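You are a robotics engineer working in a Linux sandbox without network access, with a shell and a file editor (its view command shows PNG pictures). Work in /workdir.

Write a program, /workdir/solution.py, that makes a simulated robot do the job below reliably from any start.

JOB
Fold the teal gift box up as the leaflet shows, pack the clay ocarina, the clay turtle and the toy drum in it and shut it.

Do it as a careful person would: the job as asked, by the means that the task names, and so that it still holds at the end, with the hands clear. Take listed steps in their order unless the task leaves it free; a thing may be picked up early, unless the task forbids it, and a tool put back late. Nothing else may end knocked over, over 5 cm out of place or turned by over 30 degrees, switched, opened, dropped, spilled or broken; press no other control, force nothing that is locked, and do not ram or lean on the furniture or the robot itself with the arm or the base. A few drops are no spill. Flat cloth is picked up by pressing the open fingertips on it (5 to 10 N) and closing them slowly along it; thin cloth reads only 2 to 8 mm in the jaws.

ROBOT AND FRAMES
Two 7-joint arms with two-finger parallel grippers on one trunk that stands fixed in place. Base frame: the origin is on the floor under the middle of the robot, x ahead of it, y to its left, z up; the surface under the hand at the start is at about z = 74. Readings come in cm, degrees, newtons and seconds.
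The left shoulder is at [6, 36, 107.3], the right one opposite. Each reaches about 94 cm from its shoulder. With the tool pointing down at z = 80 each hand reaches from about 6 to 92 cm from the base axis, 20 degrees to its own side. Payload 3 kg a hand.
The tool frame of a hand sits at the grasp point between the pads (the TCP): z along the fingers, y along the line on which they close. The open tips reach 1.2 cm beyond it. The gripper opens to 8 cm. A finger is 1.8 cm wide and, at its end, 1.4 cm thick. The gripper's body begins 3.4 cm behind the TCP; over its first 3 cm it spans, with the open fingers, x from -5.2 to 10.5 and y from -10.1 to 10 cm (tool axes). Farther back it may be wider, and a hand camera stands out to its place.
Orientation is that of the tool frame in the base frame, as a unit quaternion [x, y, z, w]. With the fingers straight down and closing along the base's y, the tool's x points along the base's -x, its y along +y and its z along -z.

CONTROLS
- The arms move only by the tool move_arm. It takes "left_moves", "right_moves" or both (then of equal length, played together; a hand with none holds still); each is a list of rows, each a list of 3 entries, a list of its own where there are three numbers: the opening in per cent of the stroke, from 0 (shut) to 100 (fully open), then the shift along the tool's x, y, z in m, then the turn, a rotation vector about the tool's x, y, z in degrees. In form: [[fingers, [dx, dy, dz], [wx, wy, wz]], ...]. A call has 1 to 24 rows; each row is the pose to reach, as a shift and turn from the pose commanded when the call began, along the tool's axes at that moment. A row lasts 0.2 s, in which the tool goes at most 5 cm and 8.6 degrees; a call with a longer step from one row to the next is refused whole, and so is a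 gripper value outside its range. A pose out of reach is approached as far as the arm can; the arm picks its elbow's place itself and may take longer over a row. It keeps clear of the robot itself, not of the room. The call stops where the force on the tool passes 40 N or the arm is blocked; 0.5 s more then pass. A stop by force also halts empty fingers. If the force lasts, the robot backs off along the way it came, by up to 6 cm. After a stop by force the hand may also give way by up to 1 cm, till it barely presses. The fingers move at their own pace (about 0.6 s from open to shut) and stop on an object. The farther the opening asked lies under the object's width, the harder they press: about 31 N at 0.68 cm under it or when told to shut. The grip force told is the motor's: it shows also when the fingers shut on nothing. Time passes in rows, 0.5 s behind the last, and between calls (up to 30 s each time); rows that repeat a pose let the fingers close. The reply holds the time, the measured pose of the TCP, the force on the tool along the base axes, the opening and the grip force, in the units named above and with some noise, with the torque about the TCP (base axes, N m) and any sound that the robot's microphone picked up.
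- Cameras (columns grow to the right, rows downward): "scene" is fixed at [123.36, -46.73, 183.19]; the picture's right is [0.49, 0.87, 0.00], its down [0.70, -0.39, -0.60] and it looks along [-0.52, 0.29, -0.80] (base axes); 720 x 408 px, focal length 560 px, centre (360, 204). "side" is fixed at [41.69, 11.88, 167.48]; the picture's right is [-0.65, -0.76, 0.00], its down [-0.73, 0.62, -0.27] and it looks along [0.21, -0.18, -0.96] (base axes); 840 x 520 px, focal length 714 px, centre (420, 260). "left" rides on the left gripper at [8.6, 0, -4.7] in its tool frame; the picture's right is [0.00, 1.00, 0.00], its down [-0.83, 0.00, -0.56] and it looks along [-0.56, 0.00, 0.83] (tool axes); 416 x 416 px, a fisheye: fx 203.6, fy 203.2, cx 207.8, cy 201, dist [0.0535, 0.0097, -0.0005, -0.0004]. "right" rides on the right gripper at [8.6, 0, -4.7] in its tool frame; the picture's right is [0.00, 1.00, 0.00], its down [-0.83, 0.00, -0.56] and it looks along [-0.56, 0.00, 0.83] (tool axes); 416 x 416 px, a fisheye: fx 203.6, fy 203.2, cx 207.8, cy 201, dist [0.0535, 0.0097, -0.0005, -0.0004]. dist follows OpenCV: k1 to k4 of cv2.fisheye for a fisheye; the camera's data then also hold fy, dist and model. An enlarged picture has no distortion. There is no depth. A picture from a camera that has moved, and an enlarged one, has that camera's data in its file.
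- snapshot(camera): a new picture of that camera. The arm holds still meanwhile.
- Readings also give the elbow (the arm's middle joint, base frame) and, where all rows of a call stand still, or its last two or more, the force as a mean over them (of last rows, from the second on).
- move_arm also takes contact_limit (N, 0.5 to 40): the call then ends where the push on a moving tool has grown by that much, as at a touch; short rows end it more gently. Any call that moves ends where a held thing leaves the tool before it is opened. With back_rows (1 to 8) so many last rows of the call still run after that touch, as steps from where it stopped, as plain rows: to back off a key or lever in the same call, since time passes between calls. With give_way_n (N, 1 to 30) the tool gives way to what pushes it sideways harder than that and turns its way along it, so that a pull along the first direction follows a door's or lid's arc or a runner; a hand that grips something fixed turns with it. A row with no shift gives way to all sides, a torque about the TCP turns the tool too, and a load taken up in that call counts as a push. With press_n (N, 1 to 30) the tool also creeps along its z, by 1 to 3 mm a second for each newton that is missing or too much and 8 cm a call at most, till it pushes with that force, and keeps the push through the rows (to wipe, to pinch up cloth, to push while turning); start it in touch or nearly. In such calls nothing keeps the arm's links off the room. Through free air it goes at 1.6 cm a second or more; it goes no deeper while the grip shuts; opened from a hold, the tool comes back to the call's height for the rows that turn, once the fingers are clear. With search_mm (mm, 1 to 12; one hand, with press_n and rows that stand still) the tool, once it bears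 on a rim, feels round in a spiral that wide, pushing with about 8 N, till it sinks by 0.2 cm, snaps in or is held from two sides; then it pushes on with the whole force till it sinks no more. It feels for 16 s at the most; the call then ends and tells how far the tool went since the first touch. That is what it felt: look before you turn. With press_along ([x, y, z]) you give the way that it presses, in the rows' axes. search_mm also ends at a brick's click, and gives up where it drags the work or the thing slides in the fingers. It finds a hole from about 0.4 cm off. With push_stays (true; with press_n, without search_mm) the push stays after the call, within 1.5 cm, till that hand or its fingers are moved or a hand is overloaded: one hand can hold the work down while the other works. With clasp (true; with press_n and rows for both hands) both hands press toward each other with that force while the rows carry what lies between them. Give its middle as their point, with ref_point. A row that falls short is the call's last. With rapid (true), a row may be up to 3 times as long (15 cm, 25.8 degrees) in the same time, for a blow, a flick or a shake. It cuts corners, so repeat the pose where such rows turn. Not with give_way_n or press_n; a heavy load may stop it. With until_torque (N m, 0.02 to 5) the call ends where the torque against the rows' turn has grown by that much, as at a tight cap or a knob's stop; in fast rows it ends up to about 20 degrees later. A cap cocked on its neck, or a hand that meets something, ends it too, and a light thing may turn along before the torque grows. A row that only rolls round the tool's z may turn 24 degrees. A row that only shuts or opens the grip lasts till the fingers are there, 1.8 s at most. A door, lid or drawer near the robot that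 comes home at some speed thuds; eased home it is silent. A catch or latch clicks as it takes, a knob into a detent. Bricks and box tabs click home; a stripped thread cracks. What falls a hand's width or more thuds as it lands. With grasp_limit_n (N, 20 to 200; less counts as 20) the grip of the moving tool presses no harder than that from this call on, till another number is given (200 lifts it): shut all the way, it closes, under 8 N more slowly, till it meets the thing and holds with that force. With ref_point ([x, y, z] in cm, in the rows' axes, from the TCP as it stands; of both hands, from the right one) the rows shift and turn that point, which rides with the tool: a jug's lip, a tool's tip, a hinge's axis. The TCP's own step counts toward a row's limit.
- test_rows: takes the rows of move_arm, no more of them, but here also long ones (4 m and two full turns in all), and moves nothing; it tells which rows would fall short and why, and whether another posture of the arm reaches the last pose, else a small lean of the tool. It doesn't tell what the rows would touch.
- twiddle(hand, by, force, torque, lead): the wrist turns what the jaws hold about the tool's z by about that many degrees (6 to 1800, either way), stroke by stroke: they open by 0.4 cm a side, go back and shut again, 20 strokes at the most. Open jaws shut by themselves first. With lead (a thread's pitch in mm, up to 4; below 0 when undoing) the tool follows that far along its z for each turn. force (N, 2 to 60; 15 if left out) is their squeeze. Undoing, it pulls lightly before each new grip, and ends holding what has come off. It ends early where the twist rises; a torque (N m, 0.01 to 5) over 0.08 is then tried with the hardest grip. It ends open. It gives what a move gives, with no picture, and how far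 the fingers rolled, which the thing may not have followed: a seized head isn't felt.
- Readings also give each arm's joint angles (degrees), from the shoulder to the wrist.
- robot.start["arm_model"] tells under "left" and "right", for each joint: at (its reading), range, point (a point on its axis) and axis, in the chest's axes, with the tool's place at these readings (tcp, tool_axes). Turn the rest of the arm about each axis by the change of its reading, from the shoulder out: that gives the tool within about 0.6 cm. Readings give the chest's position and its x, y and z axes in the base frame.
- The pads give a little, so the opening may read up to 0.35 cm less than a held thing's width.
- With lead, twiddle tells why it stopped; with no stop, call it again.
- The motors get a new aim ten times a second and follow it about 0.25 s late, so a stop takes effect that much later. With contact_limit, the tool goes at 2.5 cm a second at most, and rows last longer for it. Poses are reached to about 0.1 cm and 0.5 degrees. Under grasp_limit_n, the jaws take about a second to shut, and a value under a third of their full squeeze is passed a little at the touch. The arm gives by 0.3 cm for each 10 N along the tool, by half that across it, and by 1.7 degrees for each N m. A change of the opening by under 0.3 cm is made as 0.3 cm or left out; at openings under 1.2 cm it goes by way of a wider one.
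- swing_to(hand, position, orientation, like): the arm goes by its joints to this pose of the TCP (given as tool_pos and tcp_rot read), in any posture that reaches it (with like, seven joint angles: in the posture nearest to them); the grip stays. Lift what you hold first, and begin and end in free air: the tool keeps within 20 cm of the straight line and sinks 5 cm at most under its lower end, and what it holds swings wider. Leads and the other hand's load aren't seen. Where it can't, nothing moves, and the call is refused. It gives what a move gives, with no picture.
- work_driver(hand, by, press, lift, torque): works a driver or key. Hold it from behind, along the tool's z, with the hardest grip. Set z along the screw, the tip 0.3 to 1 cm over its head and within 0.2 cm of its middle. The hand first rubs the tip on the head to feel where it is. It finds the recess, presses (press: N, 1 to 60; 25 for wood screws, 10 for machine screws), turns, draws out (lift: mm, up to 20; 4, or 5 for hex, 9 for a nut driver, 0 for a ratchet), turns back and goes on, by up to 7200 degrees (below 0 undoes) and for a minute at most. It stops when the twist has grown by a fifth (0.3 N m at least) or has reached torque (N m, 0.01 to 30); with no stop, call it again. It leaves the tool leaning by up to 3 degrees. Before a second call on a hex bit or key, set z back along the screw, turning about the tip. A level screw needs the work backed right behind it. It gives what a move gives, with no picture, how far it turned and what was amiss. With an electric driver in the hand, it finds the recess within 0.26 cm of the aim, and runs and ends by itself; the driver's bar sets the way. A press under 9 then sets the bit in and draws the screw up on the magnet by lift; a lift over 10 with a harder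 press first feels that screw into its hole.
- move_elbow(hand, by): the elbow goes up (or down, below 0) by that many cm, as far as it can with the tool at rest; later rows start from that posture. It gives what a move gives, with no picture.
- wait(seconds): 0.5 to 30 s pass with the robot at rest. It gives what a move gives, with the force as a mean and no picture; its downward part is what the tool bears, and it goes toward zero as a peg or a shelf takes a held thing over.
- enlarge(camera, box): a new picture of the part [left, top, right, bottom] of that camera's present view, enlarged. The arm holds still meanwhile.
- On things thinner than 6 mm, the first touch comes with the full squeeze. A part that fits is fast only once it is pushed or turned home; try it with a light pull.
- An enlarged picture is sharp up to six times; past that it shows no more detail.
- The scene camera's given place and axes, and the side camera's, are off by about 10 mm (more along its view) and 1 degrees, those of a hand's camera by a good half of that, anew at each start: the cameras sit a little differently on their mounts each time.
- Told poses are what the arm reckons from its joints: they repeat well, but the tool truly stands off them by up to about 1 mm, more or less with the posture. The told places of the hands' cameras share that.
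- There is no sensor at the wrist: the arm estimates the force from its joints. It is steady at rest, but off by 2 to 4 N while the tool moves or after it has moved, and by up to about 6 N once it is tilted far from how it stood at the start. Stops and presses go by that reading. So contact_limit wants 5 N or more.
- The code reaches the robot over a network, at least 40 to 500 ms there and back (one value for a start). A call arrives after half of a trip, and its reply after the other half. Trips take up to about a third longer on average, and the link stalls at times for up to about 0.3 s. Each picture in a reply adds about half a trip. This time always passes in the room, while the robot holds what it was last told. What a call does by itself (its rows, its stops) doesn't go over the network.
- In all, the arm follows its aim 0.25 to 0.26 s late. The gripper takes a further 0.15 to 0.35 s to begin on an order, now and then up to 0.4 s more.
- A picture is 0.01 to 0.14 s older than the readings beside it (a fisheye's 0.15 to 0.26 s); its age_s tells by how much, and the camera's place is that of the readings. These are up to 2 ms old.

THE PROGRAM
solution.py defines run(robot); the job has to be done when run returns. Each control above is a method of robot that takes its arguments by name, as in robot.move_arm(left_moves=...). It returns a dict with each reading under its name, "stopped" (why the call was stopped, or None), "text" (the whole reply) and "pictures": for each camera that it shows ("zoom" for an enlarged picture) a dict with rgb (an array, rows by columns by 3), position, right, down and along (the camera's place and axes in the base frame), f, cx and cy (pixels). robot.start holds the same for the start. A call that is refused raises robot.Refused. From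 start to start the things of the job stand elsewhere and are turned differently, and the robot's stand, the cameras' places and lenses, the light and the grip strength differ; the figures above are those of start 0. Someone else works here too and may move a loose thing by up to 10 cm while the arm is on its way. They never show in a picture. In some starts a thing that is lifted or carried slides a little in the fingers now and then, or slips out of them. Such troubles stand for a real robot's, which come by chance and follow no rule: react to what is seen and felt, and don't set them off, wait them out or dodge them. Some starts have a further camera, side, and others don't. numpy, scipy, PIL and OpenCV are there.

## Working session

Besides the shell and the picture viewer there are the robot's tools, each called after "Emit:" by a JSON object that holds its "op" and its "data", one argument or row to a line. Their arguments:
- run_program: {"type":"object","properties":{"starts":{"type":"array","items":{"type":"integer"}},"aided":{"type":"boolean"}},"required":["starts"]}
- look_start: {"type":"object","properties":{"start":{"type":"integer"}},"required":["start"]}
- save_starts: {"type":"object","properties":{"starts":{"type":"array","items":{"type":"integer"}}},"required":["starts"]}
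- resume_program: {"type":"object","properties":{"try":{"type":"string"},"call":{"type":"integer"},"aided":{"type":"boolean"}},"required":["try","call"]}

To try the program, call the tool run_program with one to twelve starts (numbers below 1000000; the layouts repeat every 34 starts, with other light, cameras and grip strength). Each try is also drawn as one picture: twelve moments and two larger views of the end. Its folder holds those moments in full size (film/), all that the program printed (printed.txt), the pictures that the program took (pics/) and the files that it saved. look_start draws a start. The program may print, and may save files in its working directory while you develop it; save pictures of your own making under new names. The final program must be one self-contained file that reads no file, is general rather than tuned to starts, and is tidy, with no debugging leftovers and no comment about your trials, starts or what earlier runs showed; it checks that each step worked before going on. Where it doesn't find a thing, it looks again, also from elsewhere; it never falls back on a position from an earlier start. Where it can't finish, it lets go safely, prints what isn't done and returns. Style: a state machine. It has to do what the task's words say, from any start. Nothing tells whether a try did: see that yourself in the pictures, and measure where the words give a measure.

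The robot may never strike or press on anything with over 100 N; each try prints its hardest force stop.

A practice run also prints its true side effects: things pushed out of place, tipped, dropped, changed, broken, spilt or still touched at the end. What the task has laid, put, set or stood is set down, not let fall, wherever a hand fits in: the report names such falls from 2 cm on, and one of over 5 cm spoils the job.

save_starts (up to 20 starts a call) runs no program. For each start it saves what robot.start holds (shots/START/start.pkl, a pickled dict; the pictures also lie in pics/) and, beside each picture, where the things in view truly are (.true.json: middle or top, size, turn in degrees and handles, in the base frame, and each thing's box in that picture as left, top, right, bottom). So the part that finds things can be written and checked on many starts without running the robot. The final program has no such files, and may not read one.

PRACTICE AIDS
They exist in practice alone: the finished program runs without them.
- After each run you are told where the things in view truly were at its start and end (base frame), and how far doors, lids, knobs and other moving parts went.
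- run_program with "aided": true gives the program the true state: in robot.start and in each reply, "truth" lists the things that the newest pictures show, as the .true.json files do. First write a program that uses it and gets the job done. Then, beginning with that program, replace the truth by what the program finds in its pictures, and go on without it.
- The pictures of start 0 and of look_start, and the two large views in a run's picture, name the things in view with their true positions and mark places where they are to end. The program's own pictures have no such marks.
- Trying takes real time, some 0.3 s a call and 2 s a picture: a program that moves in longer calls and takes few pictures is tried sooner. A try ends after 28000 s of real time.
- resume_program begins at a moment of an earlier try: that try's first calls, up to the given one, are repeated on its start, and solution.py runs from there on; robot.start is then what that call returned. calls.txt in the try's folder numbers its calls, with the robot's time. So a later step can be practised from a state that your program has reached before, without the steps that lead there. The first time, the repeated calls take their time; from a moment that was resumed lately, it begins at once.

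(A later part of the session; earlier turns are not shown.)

```bash
cd /workdir; wc -l src/*.py; cat src/a_head.py src/b_arms.py
```

```text
   46 src/a_head.py
  242 src/b_arms.py
   93 src/c_box.py
  254 src/d_eyes.py
  179 src/e_plan.py
  482 src/f_steps.py
  370 src/g_job.py
 1666 total
"""Fold the teal gift box, pack three toys in it and shut it.

Lengths are in cm, angles in degrees. Box work is described in the box's own frame:
U across the box toward the robot's left, Y from the front wall toward the lid, Z up from the table.
"""
import re
from collections import Counter, namedtuple
from functools import partial

import cv2
import numpy as np
from scipy.ndimage import binary_fill_holes, map_coordinates
from scipy.spatial.transform import Rotation

HANDS = ('left', 'right')
SIDE = {'left': 1, 'right': -1}
OTHER = {'left': 'right', 'right': 'left'}
TABLE = 74.0
LEAFLET_LEAN = 0.5      # the leaflet leans away to the left by at least this much for each cm of height


def vec(*values):
    return np.array(values, float)


def sind(angle):
    return np.sin(np.radians(angle))


def cosd(angle):
    return np.cos(np.radians(angle))


def unit(angle):
    return vec(cosd(angle), sind(angle))


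def steps(start, end, size):
    """Values from just after start up to end, at most size apart."""
    return np.linspace(start, end, int(np.ceil(abs(end - start) / size - 1e-6)) + 1)[1:]


class Failed(Exception):
    """A step did not go as planned; the state machine looks again and decides."""


# ---------------------------------------------------------------- arms

TIP = 1.25              # fingertips beyond the TCP
FINGER = 1.25           # from a finger's pad to its back
HALF_WIDTH = 0.9        # half a finger's width
GRASP_LEVEL = 0.45      # fingertips over the floor when they take a toy
WRIST = 21.0            # wrist above the TCP, along the tool
REACH = 78.0            # comfortable distance from shoulder to wrist
ELBOW_ROOM = 28.5       # nearer to the trunk than this, two hands get in each other's way
FOREARM_ROOM = 12.5     # from the middle of the forearm's end to anything beside it
SHOULDER = {'left': vec(6, 36, 107.3), 'right': vec(6, -36, 107.3)}
MID_HEADING = {'left': 95.0, 'right': 230.0}    # middle of each wrist's travel
ELBOWS_UP = {'left': 15.0, 'right': 22.0}       # third joint, for elbows that stand up and only a little out
ELBOWS_OUT = {'left': 45.0, 'right': 42.0}      # the same, for forearms that keep apart close to the trunk
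DOWN = np.diag([1.0, -1.0, -1.0])

Pose = namedtuple('Pose', 'place axes opening')


def attitude(head, lean, roll):
    """Upright axes turned to a heading, leaned toward it and rolled toward its left."""
    return Rotation.from_euler('ZXY', [head, -roll, lean], degrees=True).as_matrix()


def hand_angles(hand, axes):
    """Heading (within the wrist's travel), lean and roll of a tool orientation."""
    head, roll, lean = Rotation.from_matrix(axes @ DOWN).as_euler('ZXY', degrees=True)
    return vec((head - MID_HEADING[hand] + 180) % 360 + MID_HEADING[hand] - 180, lean, -roll)


def stretch(hand, pose):
    """Distance from the shoulder to the wrist in that pose."""
    return np.linalg.norm(pose.place - WRIST * pose.axes[:, 2] - SHOULDER[hand])


def twist(hand, pose):
    """How far the last joint stands from the middle of its travel in that pose, with the elbow up."""
    x, y, _ = pose.place - WRIST * pose.axes[:, 2] - SHOULDER[hand]
    return abs(hand_angles(hand, pose.axes)[0] - np.degrees(np.arctan2(y, x)) - 180 + 45 * SIDE[hand])


def forearm_end(hand, pose):
    """The forearm ends beside the wrist, toward the shoulder."""
    along = pose.axes[:, 2]
    wrist = pose.place - WRIST * along
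    toward = np.cross(np.cross(along, SHOULDER[hand] - wrist), along)
    return wrist + 8.8 * toward / np.linalg.norm(toward)


def safe_drop(z):
    """How far the TCP may sink in one row from that height, so that a thing in its way is not struck hard."""
    return max(0.85, (z - TABLE - 8) / 2)


class Frame:
    """A frame on the table. With mirror set its first axis is flipped."""

    def __init__(self, x, y, yaw=0.0, mirror=False, z=TABLE):
        self.origin, self.mirror = vec(x, y, z), mirror
        self.axes = attitude(yaw, 0, 0) @ np.diag([-1.0 if mirror else 1.0, 1.0, 1.0])

    def world(self, points):
        return self.origin + np.asarray(points, float) @ self.axes.T

    def local(self, points):
        return (np.asarray(points, float) - self.origin) @ self.axes

    def pose(self, point, head, lean=0.0, roll=0.0, opening=0.0, ahead=0.0, aside=0.0):
        """The pose that puts one spot of the fingertips' plane at point.

        The camera side of the hand faces head. The spot lies ahead (toward head) and aside
        (toward head + 90) of the middle between the tips.
        """
        turn = self.axes @ attitude(head, lean, roll)
        x, z = turn[:, 0], -turn[:, 2]
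        return Pose(self.world(point) - turn @ vec(ahead, aside, -TIP), np.c_[x, np.cross(z, x), z], opening)


class Arms:
    """Moves the hands through poses given in the base frame and keeps the latest readings."""

    def __init__(self, robot):
        self.robot = robot
        self.reply = robot.start
        self.aim = {hand: self.measured(hand) for hand in HANDS}
        self.stale = set()      # hands whose aim was last taken from a reading under load
        self.clicks = 0
        self.upset = False

    def measured(self, hand):
        axes = Rotation.from_quat(self.reply[hand + '_tcp_rot']).as_matrix()
        return Pose(vec(*self.reply[hand + '_tool_pos']), axes, min(8.0, self.opening(hand)))

    def opening(self, hand):
        return self.reply[hand + '_opening']

    def grips(self, hand):
        return self.opening(hand) > self.aim[hand].opening + 0.1 and self.reply[hand + '_grasp_force'] > 5

    def holds_toy(self, hand):
        return self.grips(hand) and self.aim[hand].opening == 0 and self.opening(hand) > 2.5

    def force(self, hand):
        return vec(*self.reply[hand + '_contact_force'])

    def tips(self, hand):
        pose = self.measured(hand)
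        return pose.place + TIP * pose.axes[:, 2]

    def shifted(self, hand, shift, opening=None):
        aim = self.aim[hand]
        return Pose(aim.place + shift, aim.axes, aim.opening if opening is None else opening)

    def raised(self, hand, by, opening=None):
        return self.shifted(hand, vec(0, 0, by), opening)

    def between(self, hand, start, end):
        return self._rows({hand: [end]}, 2, 15, {hand: start})[hand]

    def _rows(self, ways, step, turn, starts):
        """Cuts the ways into short rows, the same number for each hand."""
        rows = {hand: [] for hand in ways}
        last = dict(starts)
        for index in range(len(next(iter(ways.values())))):
            legs = {}
            for hand, way in ways.items():
                legs[hand] = [np.r_[pose.place, hand_angles(hand, pose.axes), pose.opening]
                              for pose in (last[hand], way[index])]
                last[hand] = way[index]
            count = 1
            for a, b in legs.values():
                dh, dl, dr = np.abs(b - a)[3:6]
                angle = np.sqrt(dh ** 2 + dl ** 2 + dr ** 2 + 2 * dh * dl * sind(max(abs(a[5]), abs(b[5]))))
                count = max(count, int(np.ceil(max(np.linalg.norm((b - a)[:3]) / step, angle / turn) - 1e-6)))
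            share = 0.0
            while share < 1 - 1e-6:
                share = min(1.0, share + 1 / count,
                            *[share + safe_drop(a[2] + (b[2] - a[2]) * share) / (a[2] - b[2])
                              for a, b in legs.values() if b[2] < a[2]])
                for hand, (a, b) in legs.items():
                    v = a + (b - a) * share
                    rows[hand].append(Pose(v[:3], attitude(*v[3:6]) @ DOWN, v[6]))
        return rows

    def _send(self, rows, options):
        """One call of move_arm; the aims follow what the robot then holds."""
        moves = {}
        for hand, poses in rows.items():
            place, axes, _ = self.aim[hand]
            moves[hand + '_moves'] = [
                [float(np.clip(pose.opening * 12.5, 0, 100)), ((pose.place - place) @ axes / 100).tolist(),
                 np.degrees(Rotation.from_matrix(axes.T @ pose.axes).as_rotvec()).tolist()] for pose in poses]
        self.reply = self.robot.move_arm(**moves, **options)
        self.clicks += sum(line.count('click') for line in self.reply['text'].splitlines() if line.startswith('heard'))
        stop = self.reply['stopped'] or ''
        let_slip = re.search(r'row (\d+).*left the tool', stop)
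        gentle = 'press_n' in options or 'as much' in stop or let_slip
        trouble = stop if stop and not gentle else None
        for hand, poses in rows.items():
            goal, now = poses[-1], self.measured(hand)
            short = hand + ' hand out of reach' in self.reply['text']
            off = np.linalg.norm(goal.place - now.place)
            turned = np.degrees(Rotation.from_matrix(goal.axes.T @ now.axes).magnitude())
            if stop or gentle or short:
                self.aim[hand] = Pose(now.place, goal.axes if gentle and turned < 1.7 else now.axes, goal.opening)
                self.stale.add(hand)
                if short and not stop and off > 0.7:
                    trouble = 'the %s hand fell short of its pose' % hand
                continue
            free = np.linalg.norm(goal.place - self.aim[hand].place) > 1 and np.linalg.norm(self.force(hand)) < 4.5
            if free and (hand in self.stale or off > 0.25 or turned > 0.9):
                goal = Pose(now.place, now.axes if turned > 0.9 else goal.axes, goal.opening)
                self.stale.discard(hand)
            self.aim[hand] = goal
        if trouble:
            raise Failed(trouble)
        if let_slip:    # card slides out of the fingers in many a step; a lost toy shows in their opening
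            rest = {hand: poses[int(let_slip.group(1)):] for hand, poses in rows.items()}
            return any(rest.values()) and self.move(rest, 4.9, 8.5, **options)
        return bool(stop)

    def move(self, ways, step=4.5, turn=8.0, **options):
        """Plays equally long lists of poses together. Tells whether a touch ended the move."""
        rows = self._rows(ways, step, turn, self.aim)
        if len(next(iter(rows.values()))) <= 24:
            return self._send(rows, options)
        if self._send({hand: poses[:24] for hand, poses in rows.items()}, options):
            return True
        return self.move({hand: poses[24:] for hand, poses in rows.items()}, 4.9, 8.5, **options)

    def swing(self, hand, pose, like):
        self.reply = self.robot.swing_to(hand=hand, position=pose.place.tolist(), like=list(like),
                                         orientation=Rotation.from_matrix(pose.axes).as_quat().tolist())
        self.aim[hand] = self.measured(hand)._replace(opening=self.aim[hand].opening)

    def set_elbows(self, rolls):
        """Brings the elbows, which wander, to that posture. The hands have to be in free air."""
        for hand in HANDS:
            angles = vec(*self.reply[hand + '_joint angles'])
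            off = angles[2] - rolls[hand]
            if abs(off) > 12:
                angles[[0, 2, 4]] += off, -off, -angles[4]
                self.swing(hand, self.aim[hand], angles.tolist())

    def move_elbow(self, hand, by):
        self.reply = self.robot.move_elbow(hand=hand, by=by)
        self.stale.add(hand)

    def make_room(self, hand):
        """Close to the trunk, lowers an elbow that stands outward: that takes its forearm away from the other one."""
        _, pitch, roll, *_ = self.reply[hand + '_joint angles']
        if self.aim[hand].place[0] < 52 and pitch * sind(roll) > 2:
            self.move_elbow(hand, -2.5)

    def unwind(self):
        """Swings an arm whose wrist has turned over up and back into the posture of the start."""
        for hand in HANDS:
            angles = self.reply[hand + '_joint angles']
            if abs(angles[4]) > 120 or angles[5] < -15:
                (x, y, _), axes, opening = self.aim[hand]
                upright = attitude(hand_angles(hand, axes)[0], 0, 0) @ DOWN
                high = Pose(vec(np.clip(x, 45, 65), y + 6 * SIDE[hand], TABLE + 34), upright, opening)
                self.swing(hand, high, self.robot.start[hand + '_joint angles'])

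    def go(self, hand, *poses, **options):
        return self.move({hand: poses}, **options)

    def touch(self, hand, goal, step=0.3):
        """Goes toward goal till the hand meets something."""
        return self.go(hand, goal, step=step, contact_limit=5)

    def press(self, hand, force, way=None, stay=False):
        """Presses straight down with that force, on the spot or along a way."""
        aim = self.aim[hand]
        self.go(hand, *way or [aim] * 4, press_n=force, push_stays=stay, press_along=(-aim.axes[2]).tolist())

    def grip(self, hand, pose, force):
        """Shuts the fingers in that pose and tells the width of what they hold."""
        self.go(hand, *[pose._replace(opening=0.0)] * 3, grasp_limit_n=force)
        return self.opening(hand)
```

```bash
cd /workdir; cat src/c_box.py src/e_plan.py
```

```text
# ---------------------------------------------------------------- the card

SKIN = 0.15             # half the card's thickness
SIDE_AT, END_AT = 7.65, 7.16    # creases round the base, from its middle
WALL = 5.11             # height of the walls
INNER_EDGE = 17.72      # free edge of the inner wall in the flat blank
LID = 13.3
FLAP_AT, FLAP = 25.57, 4.3
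WING_AT, WING = 7.19, 4.28

Panel = namedtuple('Panel', 'parent way at outline')


def whole(*half):
    """An outline that is symmetric about the box's middle line."""
    return [*half, *[(-u, y) for u, y in reversed(half)]]


def cut_blank():
    """The panels of the flat blank. Each hangs on its parent by a crease at that distance that way."""
    panels = {
        'base': Panel(None, 0, 0, whole((SIDE_AT, -END_AT), (SIDE_AT, END_AT))),
        'front wall': Panel('base', 270, END_AT, whole((7.8, -END_AT), (7.8, -12.27))),
        'wall top': Panel('front wall', 270, 12.27, whole((7.35, -12.27), (7.35, -12.95))),
        'inner wall': Panel('wall top', 270, 12.95, whole((7.35, -12.95), (7.02, -INNER_EDGE), (6.05, -INNER_EDGE),
                                                          (5.65, -18.02), (2.7, -18.02), (2.35, -INNER_EDGE))),
        'back wall': Panel('base', 90, END_AT, whole((7.8, END_AT), (7.8, 12.27))),
        'lid': Panel('back wall', 90, 12.27, whole((WING_AT, 12.27), (WING_AT, FLAP_AT))),
        'flap': Panel('lid', 90, FLAP_AT, whole((6.72, FLAP_AT), (5.52, 29.89))),
    }
    wing = vec((WING_AT, 13), (8.3, 13.25), (9.45, 14.3), (10.6, 15.9), (11.47, 17.65), (11.47, 23.15), (WING_AT, 25))
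    side = vec((SIDE_AT, -6.82), (12.75, -6.82), (12.75, 6.82), (SIDE_AT, 6.82))
    ear = vec((7.95, 6.82), (12.55, 6.82), (12.55, 10.7), (11.6, 12.65), (7.95, 12.7))
    for hand, s in SIDE.items():
        panels[hand + ' wing'] = Panel('lid', 90 - 90 * s, WING_AT, wing * (s, 1))
        panels[hand + ' side'] = Panel('base', 90 - 90 * s, SIDE_AT, side * (s, 1))
        panels[hand + ' back ear'] = Panel(hand + ' side', 90, 6.82, ear * (s, 1))
        panels[hand + ' front ear'] = Panel(hand + ' side', 270, 6.82, ear * (s, -1))
    return panels


PANELS = cut_blank()
CREASES = [name for name in PANELS if name != 'base']


def rim(outline, spacing):
    """Points along an outline, and the outward direction at each."""
    corners = vec(*outline)
    sense = np.sign(cv2.contourArea(corners.astype(np.float32), True))
    points, outward = [], []
    for a, b in zip(corners, np.roll(corners, -1, 0)):
        length = np.linalg.norm(b - a)
        count = int(np.ceil(length / spacing))
        points += [a + (b - a) * (k + 0.5) / count for k in range(count)]
        outward += [vec(b[1] - a[1], a[0] - b[0]) * sense / length] * count
    return vec(*points), vec(*outward)


RIMS = {name: rim(panel.outline, 0.6) for name, panel in PANELS.items()}


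class Box(Frame):
    """Where the box stands and how far each crease is folded."""

    def __init__(self, x, y, yaw, folds=None):
        super().__init__(x, y, yaw, mirror=sind(yaw) < 0)
        self.stand = vec(x, y, yaw)
        self.folds = {**dict.fromkeys(CREASES, 0.0), **(folds or {})}
        self.placed = {'base': (self.axes, self.world((0, 0, SKIN)))}
        for name in CREASES:
            parent, way, at, _ = PANELS[name]
            out, up, angle = vec(*unit(way), 0), vec(0, 0, 1), self.folds[name]
            turn = (np.eye(3) + (cosd(angle) - 1) * (np.outer(out, out) + np.outer(up, up))
                    + sind(angle) * (np.outer(up, out) - np.outer(out, up)))
            axes, origin = self.placed[parent]
            self.placed[name] = axes @ turn, origin + axes @ (out - turn @ out) * at

    def refolded(self, folds):
        return Box(*self.stand, {**self.folds, **folds})

    def lid_slope(self):
        return self.folds['back wall'] + self.folds['lid']

    def face(self, name, points, eye=None):
        """Points of the flat blank where that panel has them now: on the face turned to the eye, if given."""
        axes, origin = self.placed[name]
        lift = 0.0 if eye is None else SKIN * np.sign((eye - origin) @ axes[:, 2])
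        return origin + np.asarray(points, float) @ axes[:, :2].T + lift * axes[:, 2]

    def edges(self):
        return np.vstack([self.face(name, RIMS[name][0]) for name in PANELS])


# ---------------------------------------------------------------- planning

PHASES = ('tray', 'lid', 'shut')


def outward(hand):
    """The heading, in the box's frame, that turns a hand's camera to its own side."""
    return 90 - 90 * SIDE[hand]


def roles(box):
    """The hand that works at the front wall and the one that works at the lid. The right one takes the far end."""
    return ('left', 'right') if box.mirror else ('right', 'left')


def flat_lid_holder(box, hand):
    """The pose that pins the flat lid. The right hand leans far back, since its arm passes the front wall."""
    lean = 6 if hand == 'left' else 20
    return box.pose((2.8 * SIDE[hand], 16.5, 0.55 + HALF_WIDTH * sind(lean)), 90, lean, -12 * SIDE[hand])


def tray_holder(box, hand):
    """The pose that holds the tray down by one finger on a side wall's top."""
    return box.pose((SIDE_AT * SIDE[hand], -3.5, WALL + 0.45), 270, 20, 0, 8, aside=-4.62 * SIDE[hand])


def clearance(pose, points, load=0.0):
    """The least distance from the hand, and a toy of that radius in it, to any of the points."""
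    if not len(points):
        return np.inf
    half = pose.opening / 2
    low = vec((-1, half, -1), (-1, half, -3.4), (-3, 0, -30), (-5.2, 0, -30), (-6, 0, -30), (-load, 0, -0.6))
    high = vec((1, half + 1.4, TIP), (1, half + 2.2, -1), (3, 10.2, -3.4), (10.5, 3, -3.4), (6, 6, -9), (load, load, 1.7))
    seen = (points - pose.place) @ pose.axes
    seen[:, 1] = np.abs(seen[:, 1])
    beyond = np.maximum(np.maximum(low[:, None] - seen, seen - high[:, None]), 0)[:6 if load else 5]
    return np.sqrt((beyond ** 2).sum(axis=2).min())


def toy_points(toys):
    """Points that fill the toys' bodies."""
    points = [toy.place + vec(*reach * KINDS[name].sizes[0] * unit(way), z) for name, toy in toys.items()
              for way in range(0, 360, 30) for reach, z in ((1.1, 1.2), (0.6, 2.2))]
    return vec(*points).reshape(-1, 3)


def lack(have, want):
    return max(0.0, want - have)


def key_poses(box, phase):
    """The farthest-flung poses of a phase of the folding, and the stretch of the box that needs table under it."""
    front, lid = roles(box)
    f, l = SIDE[front], SIDE[lid]
    if phase == 'tray':
        poses = [(front, box.pose((0, -19.5, 0), outward(front))),
                 (front, box.pose((0, -16.5, 3.7), outward(front), 0, -17 * f)),
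                 (lid, flat_lid_holder(box, lid)),
                 (lid, box.pose((0, 7.4, 5), 90, 32, 0, 8))]
        for hand, s in SIDE.items():
            poses += [(hand, box.pose((15 * s, 0, 0), 90)), (hand, box.pose((14.5 * s, 0, 1), outward(hand), 8)),
                      *[(hand, box.pose((5.4 * s, y, 2.6), outward(hand), 8, 0, 7)) for y in (-6.5, 6.5)]]
        return poses, (-13, 18)
    poses = [(front, tray_holder(box, front))]
    if phase == 'shut':
        return poses + [(front, box.pose((0, 12.5, 6), 90, 33, 0, 8)),
                        (lid, box.pose((3 * l, -4.5, 7.5), outward(lid), 8, -35 * l, 3)),
                        (lid, box.pose((3 * l, 27, 11), outward(lid), 8, 10 * l))], (-9, 10)
    poses += [(lid, box.pose((4.4 * l, 32, 0), outward(lid))), (lid, box.pose((13.4 * l, 32.6, 4), outward(lid))),
              (lid, box.pose((4.4 * l, 29.7, 3.3), outward(lid), 0, 15 * l))]
    for hand, s in SIDE.items():
        poses += [(hand, box.pose((13.7 * s, 20.2, 0), 90)), (hand, box.pose((13.2 * s, 20.2, 1), outward(hand), 9)),
                  (hand, box.pose((14.9 * s, 20.2, 4), 90 - 40 * s)), (hand, box.pose((18 * s, 14, 16), outward(hand))),
                  (hand, box.pose((4.7 * s, 19.6, 0.4), outward(hand), 7, 0, 4))]
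    return poses, (-9, 23.5)


class Siting:
    """Rates places for the box: in reach, on the table and clear of everything else.

    The box stands square to the robot. To be shut it needs its lid toward the robot, and turns by the right for that.
    """

    def __init__(self, box, phase, desk, toys):
        self.box, self.phase, self.desk, self.toys = box, phase, desk, toys
        self.yaw = 90 + 180 * (np.round((box.stand[2] - 90) / 180) - (box.mirror and phase == 'shut'))
        self.mirror = sind(self.yaw) < 0
        self.later = PHASES[PHASES.index(phase) + 1:len(PHASES) - self.mirror]
        self.rim = box.local(box.edges())
        self.toy_points = toy_points(toys)

    def trouble(self, stand, phase):
        """By how many cm, in all, that stand falls short for the phase."""
        frame = Frame(*stand, self.mirror)
        poses, span = key_poses(frame, phase)
        corners = frame.world([(u, y, 0) for u in (-9.5, 9.5) for y in span])
        return (lack(corners[:, 0].min(), self.desk.near) + lack(corners[:, 1].min(), self.desk.right)
                + sum(lack(REACH, stretch(hand, pose)) for hand, pose in poses)
                + lack(min(pose.place[0] for _, pose in poses), ELBOW_ROOM)
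                + lack(min(clearance(pose, self.desk.obstacles) for hand, pose in poses if hand == 'left'), 2)
                + 3 * lack(min(clearance(pose, self.toy_points) for _, pose in poses), 1))

    def shove(self, stand):
        """How far the card would push into the toys on its way to that stand."""
        worst = 0.0
        for share in np.linspace(0.2, 1, 5):
            rim = Frame(*self.box.stand + share * (stand - self.box.stand), self.mirror).world(self.rim)
            for name, toy in self.toys.items():
                gap = np.linalg.norm((rim - toy.place)[:, :2], axis=1).min()
                inside = cv2.pointPolygonTest(cv2.convexHull(rim[:, :2].astype(np.float32)), toy.place[:2], False) > 0
                worst = max(worst, lack(-gap if inside else gap, KINDS[name].radius + 0.5))
        return worst

    def best(self):
        def cost(place):
            stand = vec(*place, self.yaw)
            return (self.trouble(stand, self.phase) + 0.3 * sum(self.trouble(stand, phase) for phase in self.later)
                    + 0.5 * self.shove(stand) + 0.01 * np.linalg.norm(place - self.box.stand[:2])
                    + 0.03 * lack(place[1] - self.desk.right, 13) + 0.1 * lack(place[1], -18) + 0.03 * lack(place[0], 52))

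        place = min((vec(x, y) for x in range(42, 70, 4) for y in range(-28, 4, 4)), key=cost)
        for size in (2, 1, 0.5):
            place = min((place + size * vec(x, y) for x in (-1, 0, 1) for y in (-1, 0, 1)), key=cost)
        return vec(*place, self.yaw)


def within_wrist(hand, pose):
    return abs(hand_angles(hand, pose.axes)[0] - MID_HEADING[hand]) < 158


def grasps(name, toy, points):
    """For each hand, the best way to take the toy and its cost. Far toys are taken with the hand leaning back."""
    kind, spot = KINDS[name], Frame(*toy.place[:2], z=toy.place[2])
    best = {}
    for hand in HANDS:
        for head in toy.heading + np.arange(0, 360, 15):
            for lean in range(0, -41, -8):
                for opening in (7.2, 5.8):
                    pose = spot.pose((0, 0, GRASP_LEVEL + 0.95 * sind(-lean)), head, lean, 0, opening)
                    pose = pose._replace(place=pose.place + vec(*unit(head), 0) * 0.6 * sind(-lean))
                    cost = (3 * lack(REACH, stretch(hand, pose)) - lean / 12 + 0.4 * (7.2 - opening)
                            + (kind.sizes[0] > kind.sizes[1]) * 4 * sind(head - toy.heading) ** 2
                            + 0.3 * (hand == 'right') + 0.3 * lack(148, twist(hand, pose)))
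                    if within_wrist(hand, pose) and cost < best.get(hand, (np.inf,))[0]:
                        cost += 5 * lack(clearance(pose, points), 1.5)
                        cost += 3 * lack(np.linalg.norm(points - forearm_end(hand, pose), axis=1).min(), FOREARM_ROOM)
                        best[hand] = min(best.get(hand, (np.inf,)), (cost, pose), key=lambda option: option[0])
    return best


def stowed(name, toy, box, slack=0.0):
    """Whether the toy lies in the tray, clear of where the wings and the flap go."""
    u, y, _ = box.local(toy.place)
    size = KINDS[name].sizes[0] - slack
    return abs(u) + size < 6.5 and -5.6 < y - size and y + size < 6.7


def slot(name, hand, box, others, points):
    """The best pose in which that hand can lay the toy in the tray, and its cost."""
    kind = KINDS[name]
    best = np.inf, None
    for u in kind.slot[0] + np.arange(-7, 7.1, 0.5):
        for y in kind.slot[1] + np.arange(-6, 6.1, 0.5):
            place = box.world((u, y, 0))
            if not stowed(name, Toy(place, 0), box, slack=-0.3):
                continue
            base = 0.2 * np.hypot(u - kind.slot[0], y - kind.slot[1]) + 5 * sum(
                lack(np.linalg.norm((place - toy.place)[:2]), kind.sizes[0] + KINDS[other].sizes[0] + 0.8)
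                for other, toy in others.items())
            for head in range(0, 360, 90):
                pose = box.pose((u, y, 2 * SKIN + GRASP_LEVEL), head, 0, 0, 2 * kind.sizes[1] + 0.8)
                cost = (base + 3 * lack(REACH, stretch(hand, pose))
                        + 5 * lack(6.5 - abs(u), kind.radius if head % 180 == 0 else 0))
                if within_wrist(hand, pose) and cost < best[0]:
                    cost += 5 * lack(clearance(pose._replace(place=pose.place + vec(0, 0, 1)), points), 0.6)
                    best = min(best, (cost, pose), key=lambda option: option[0])
    return best
```

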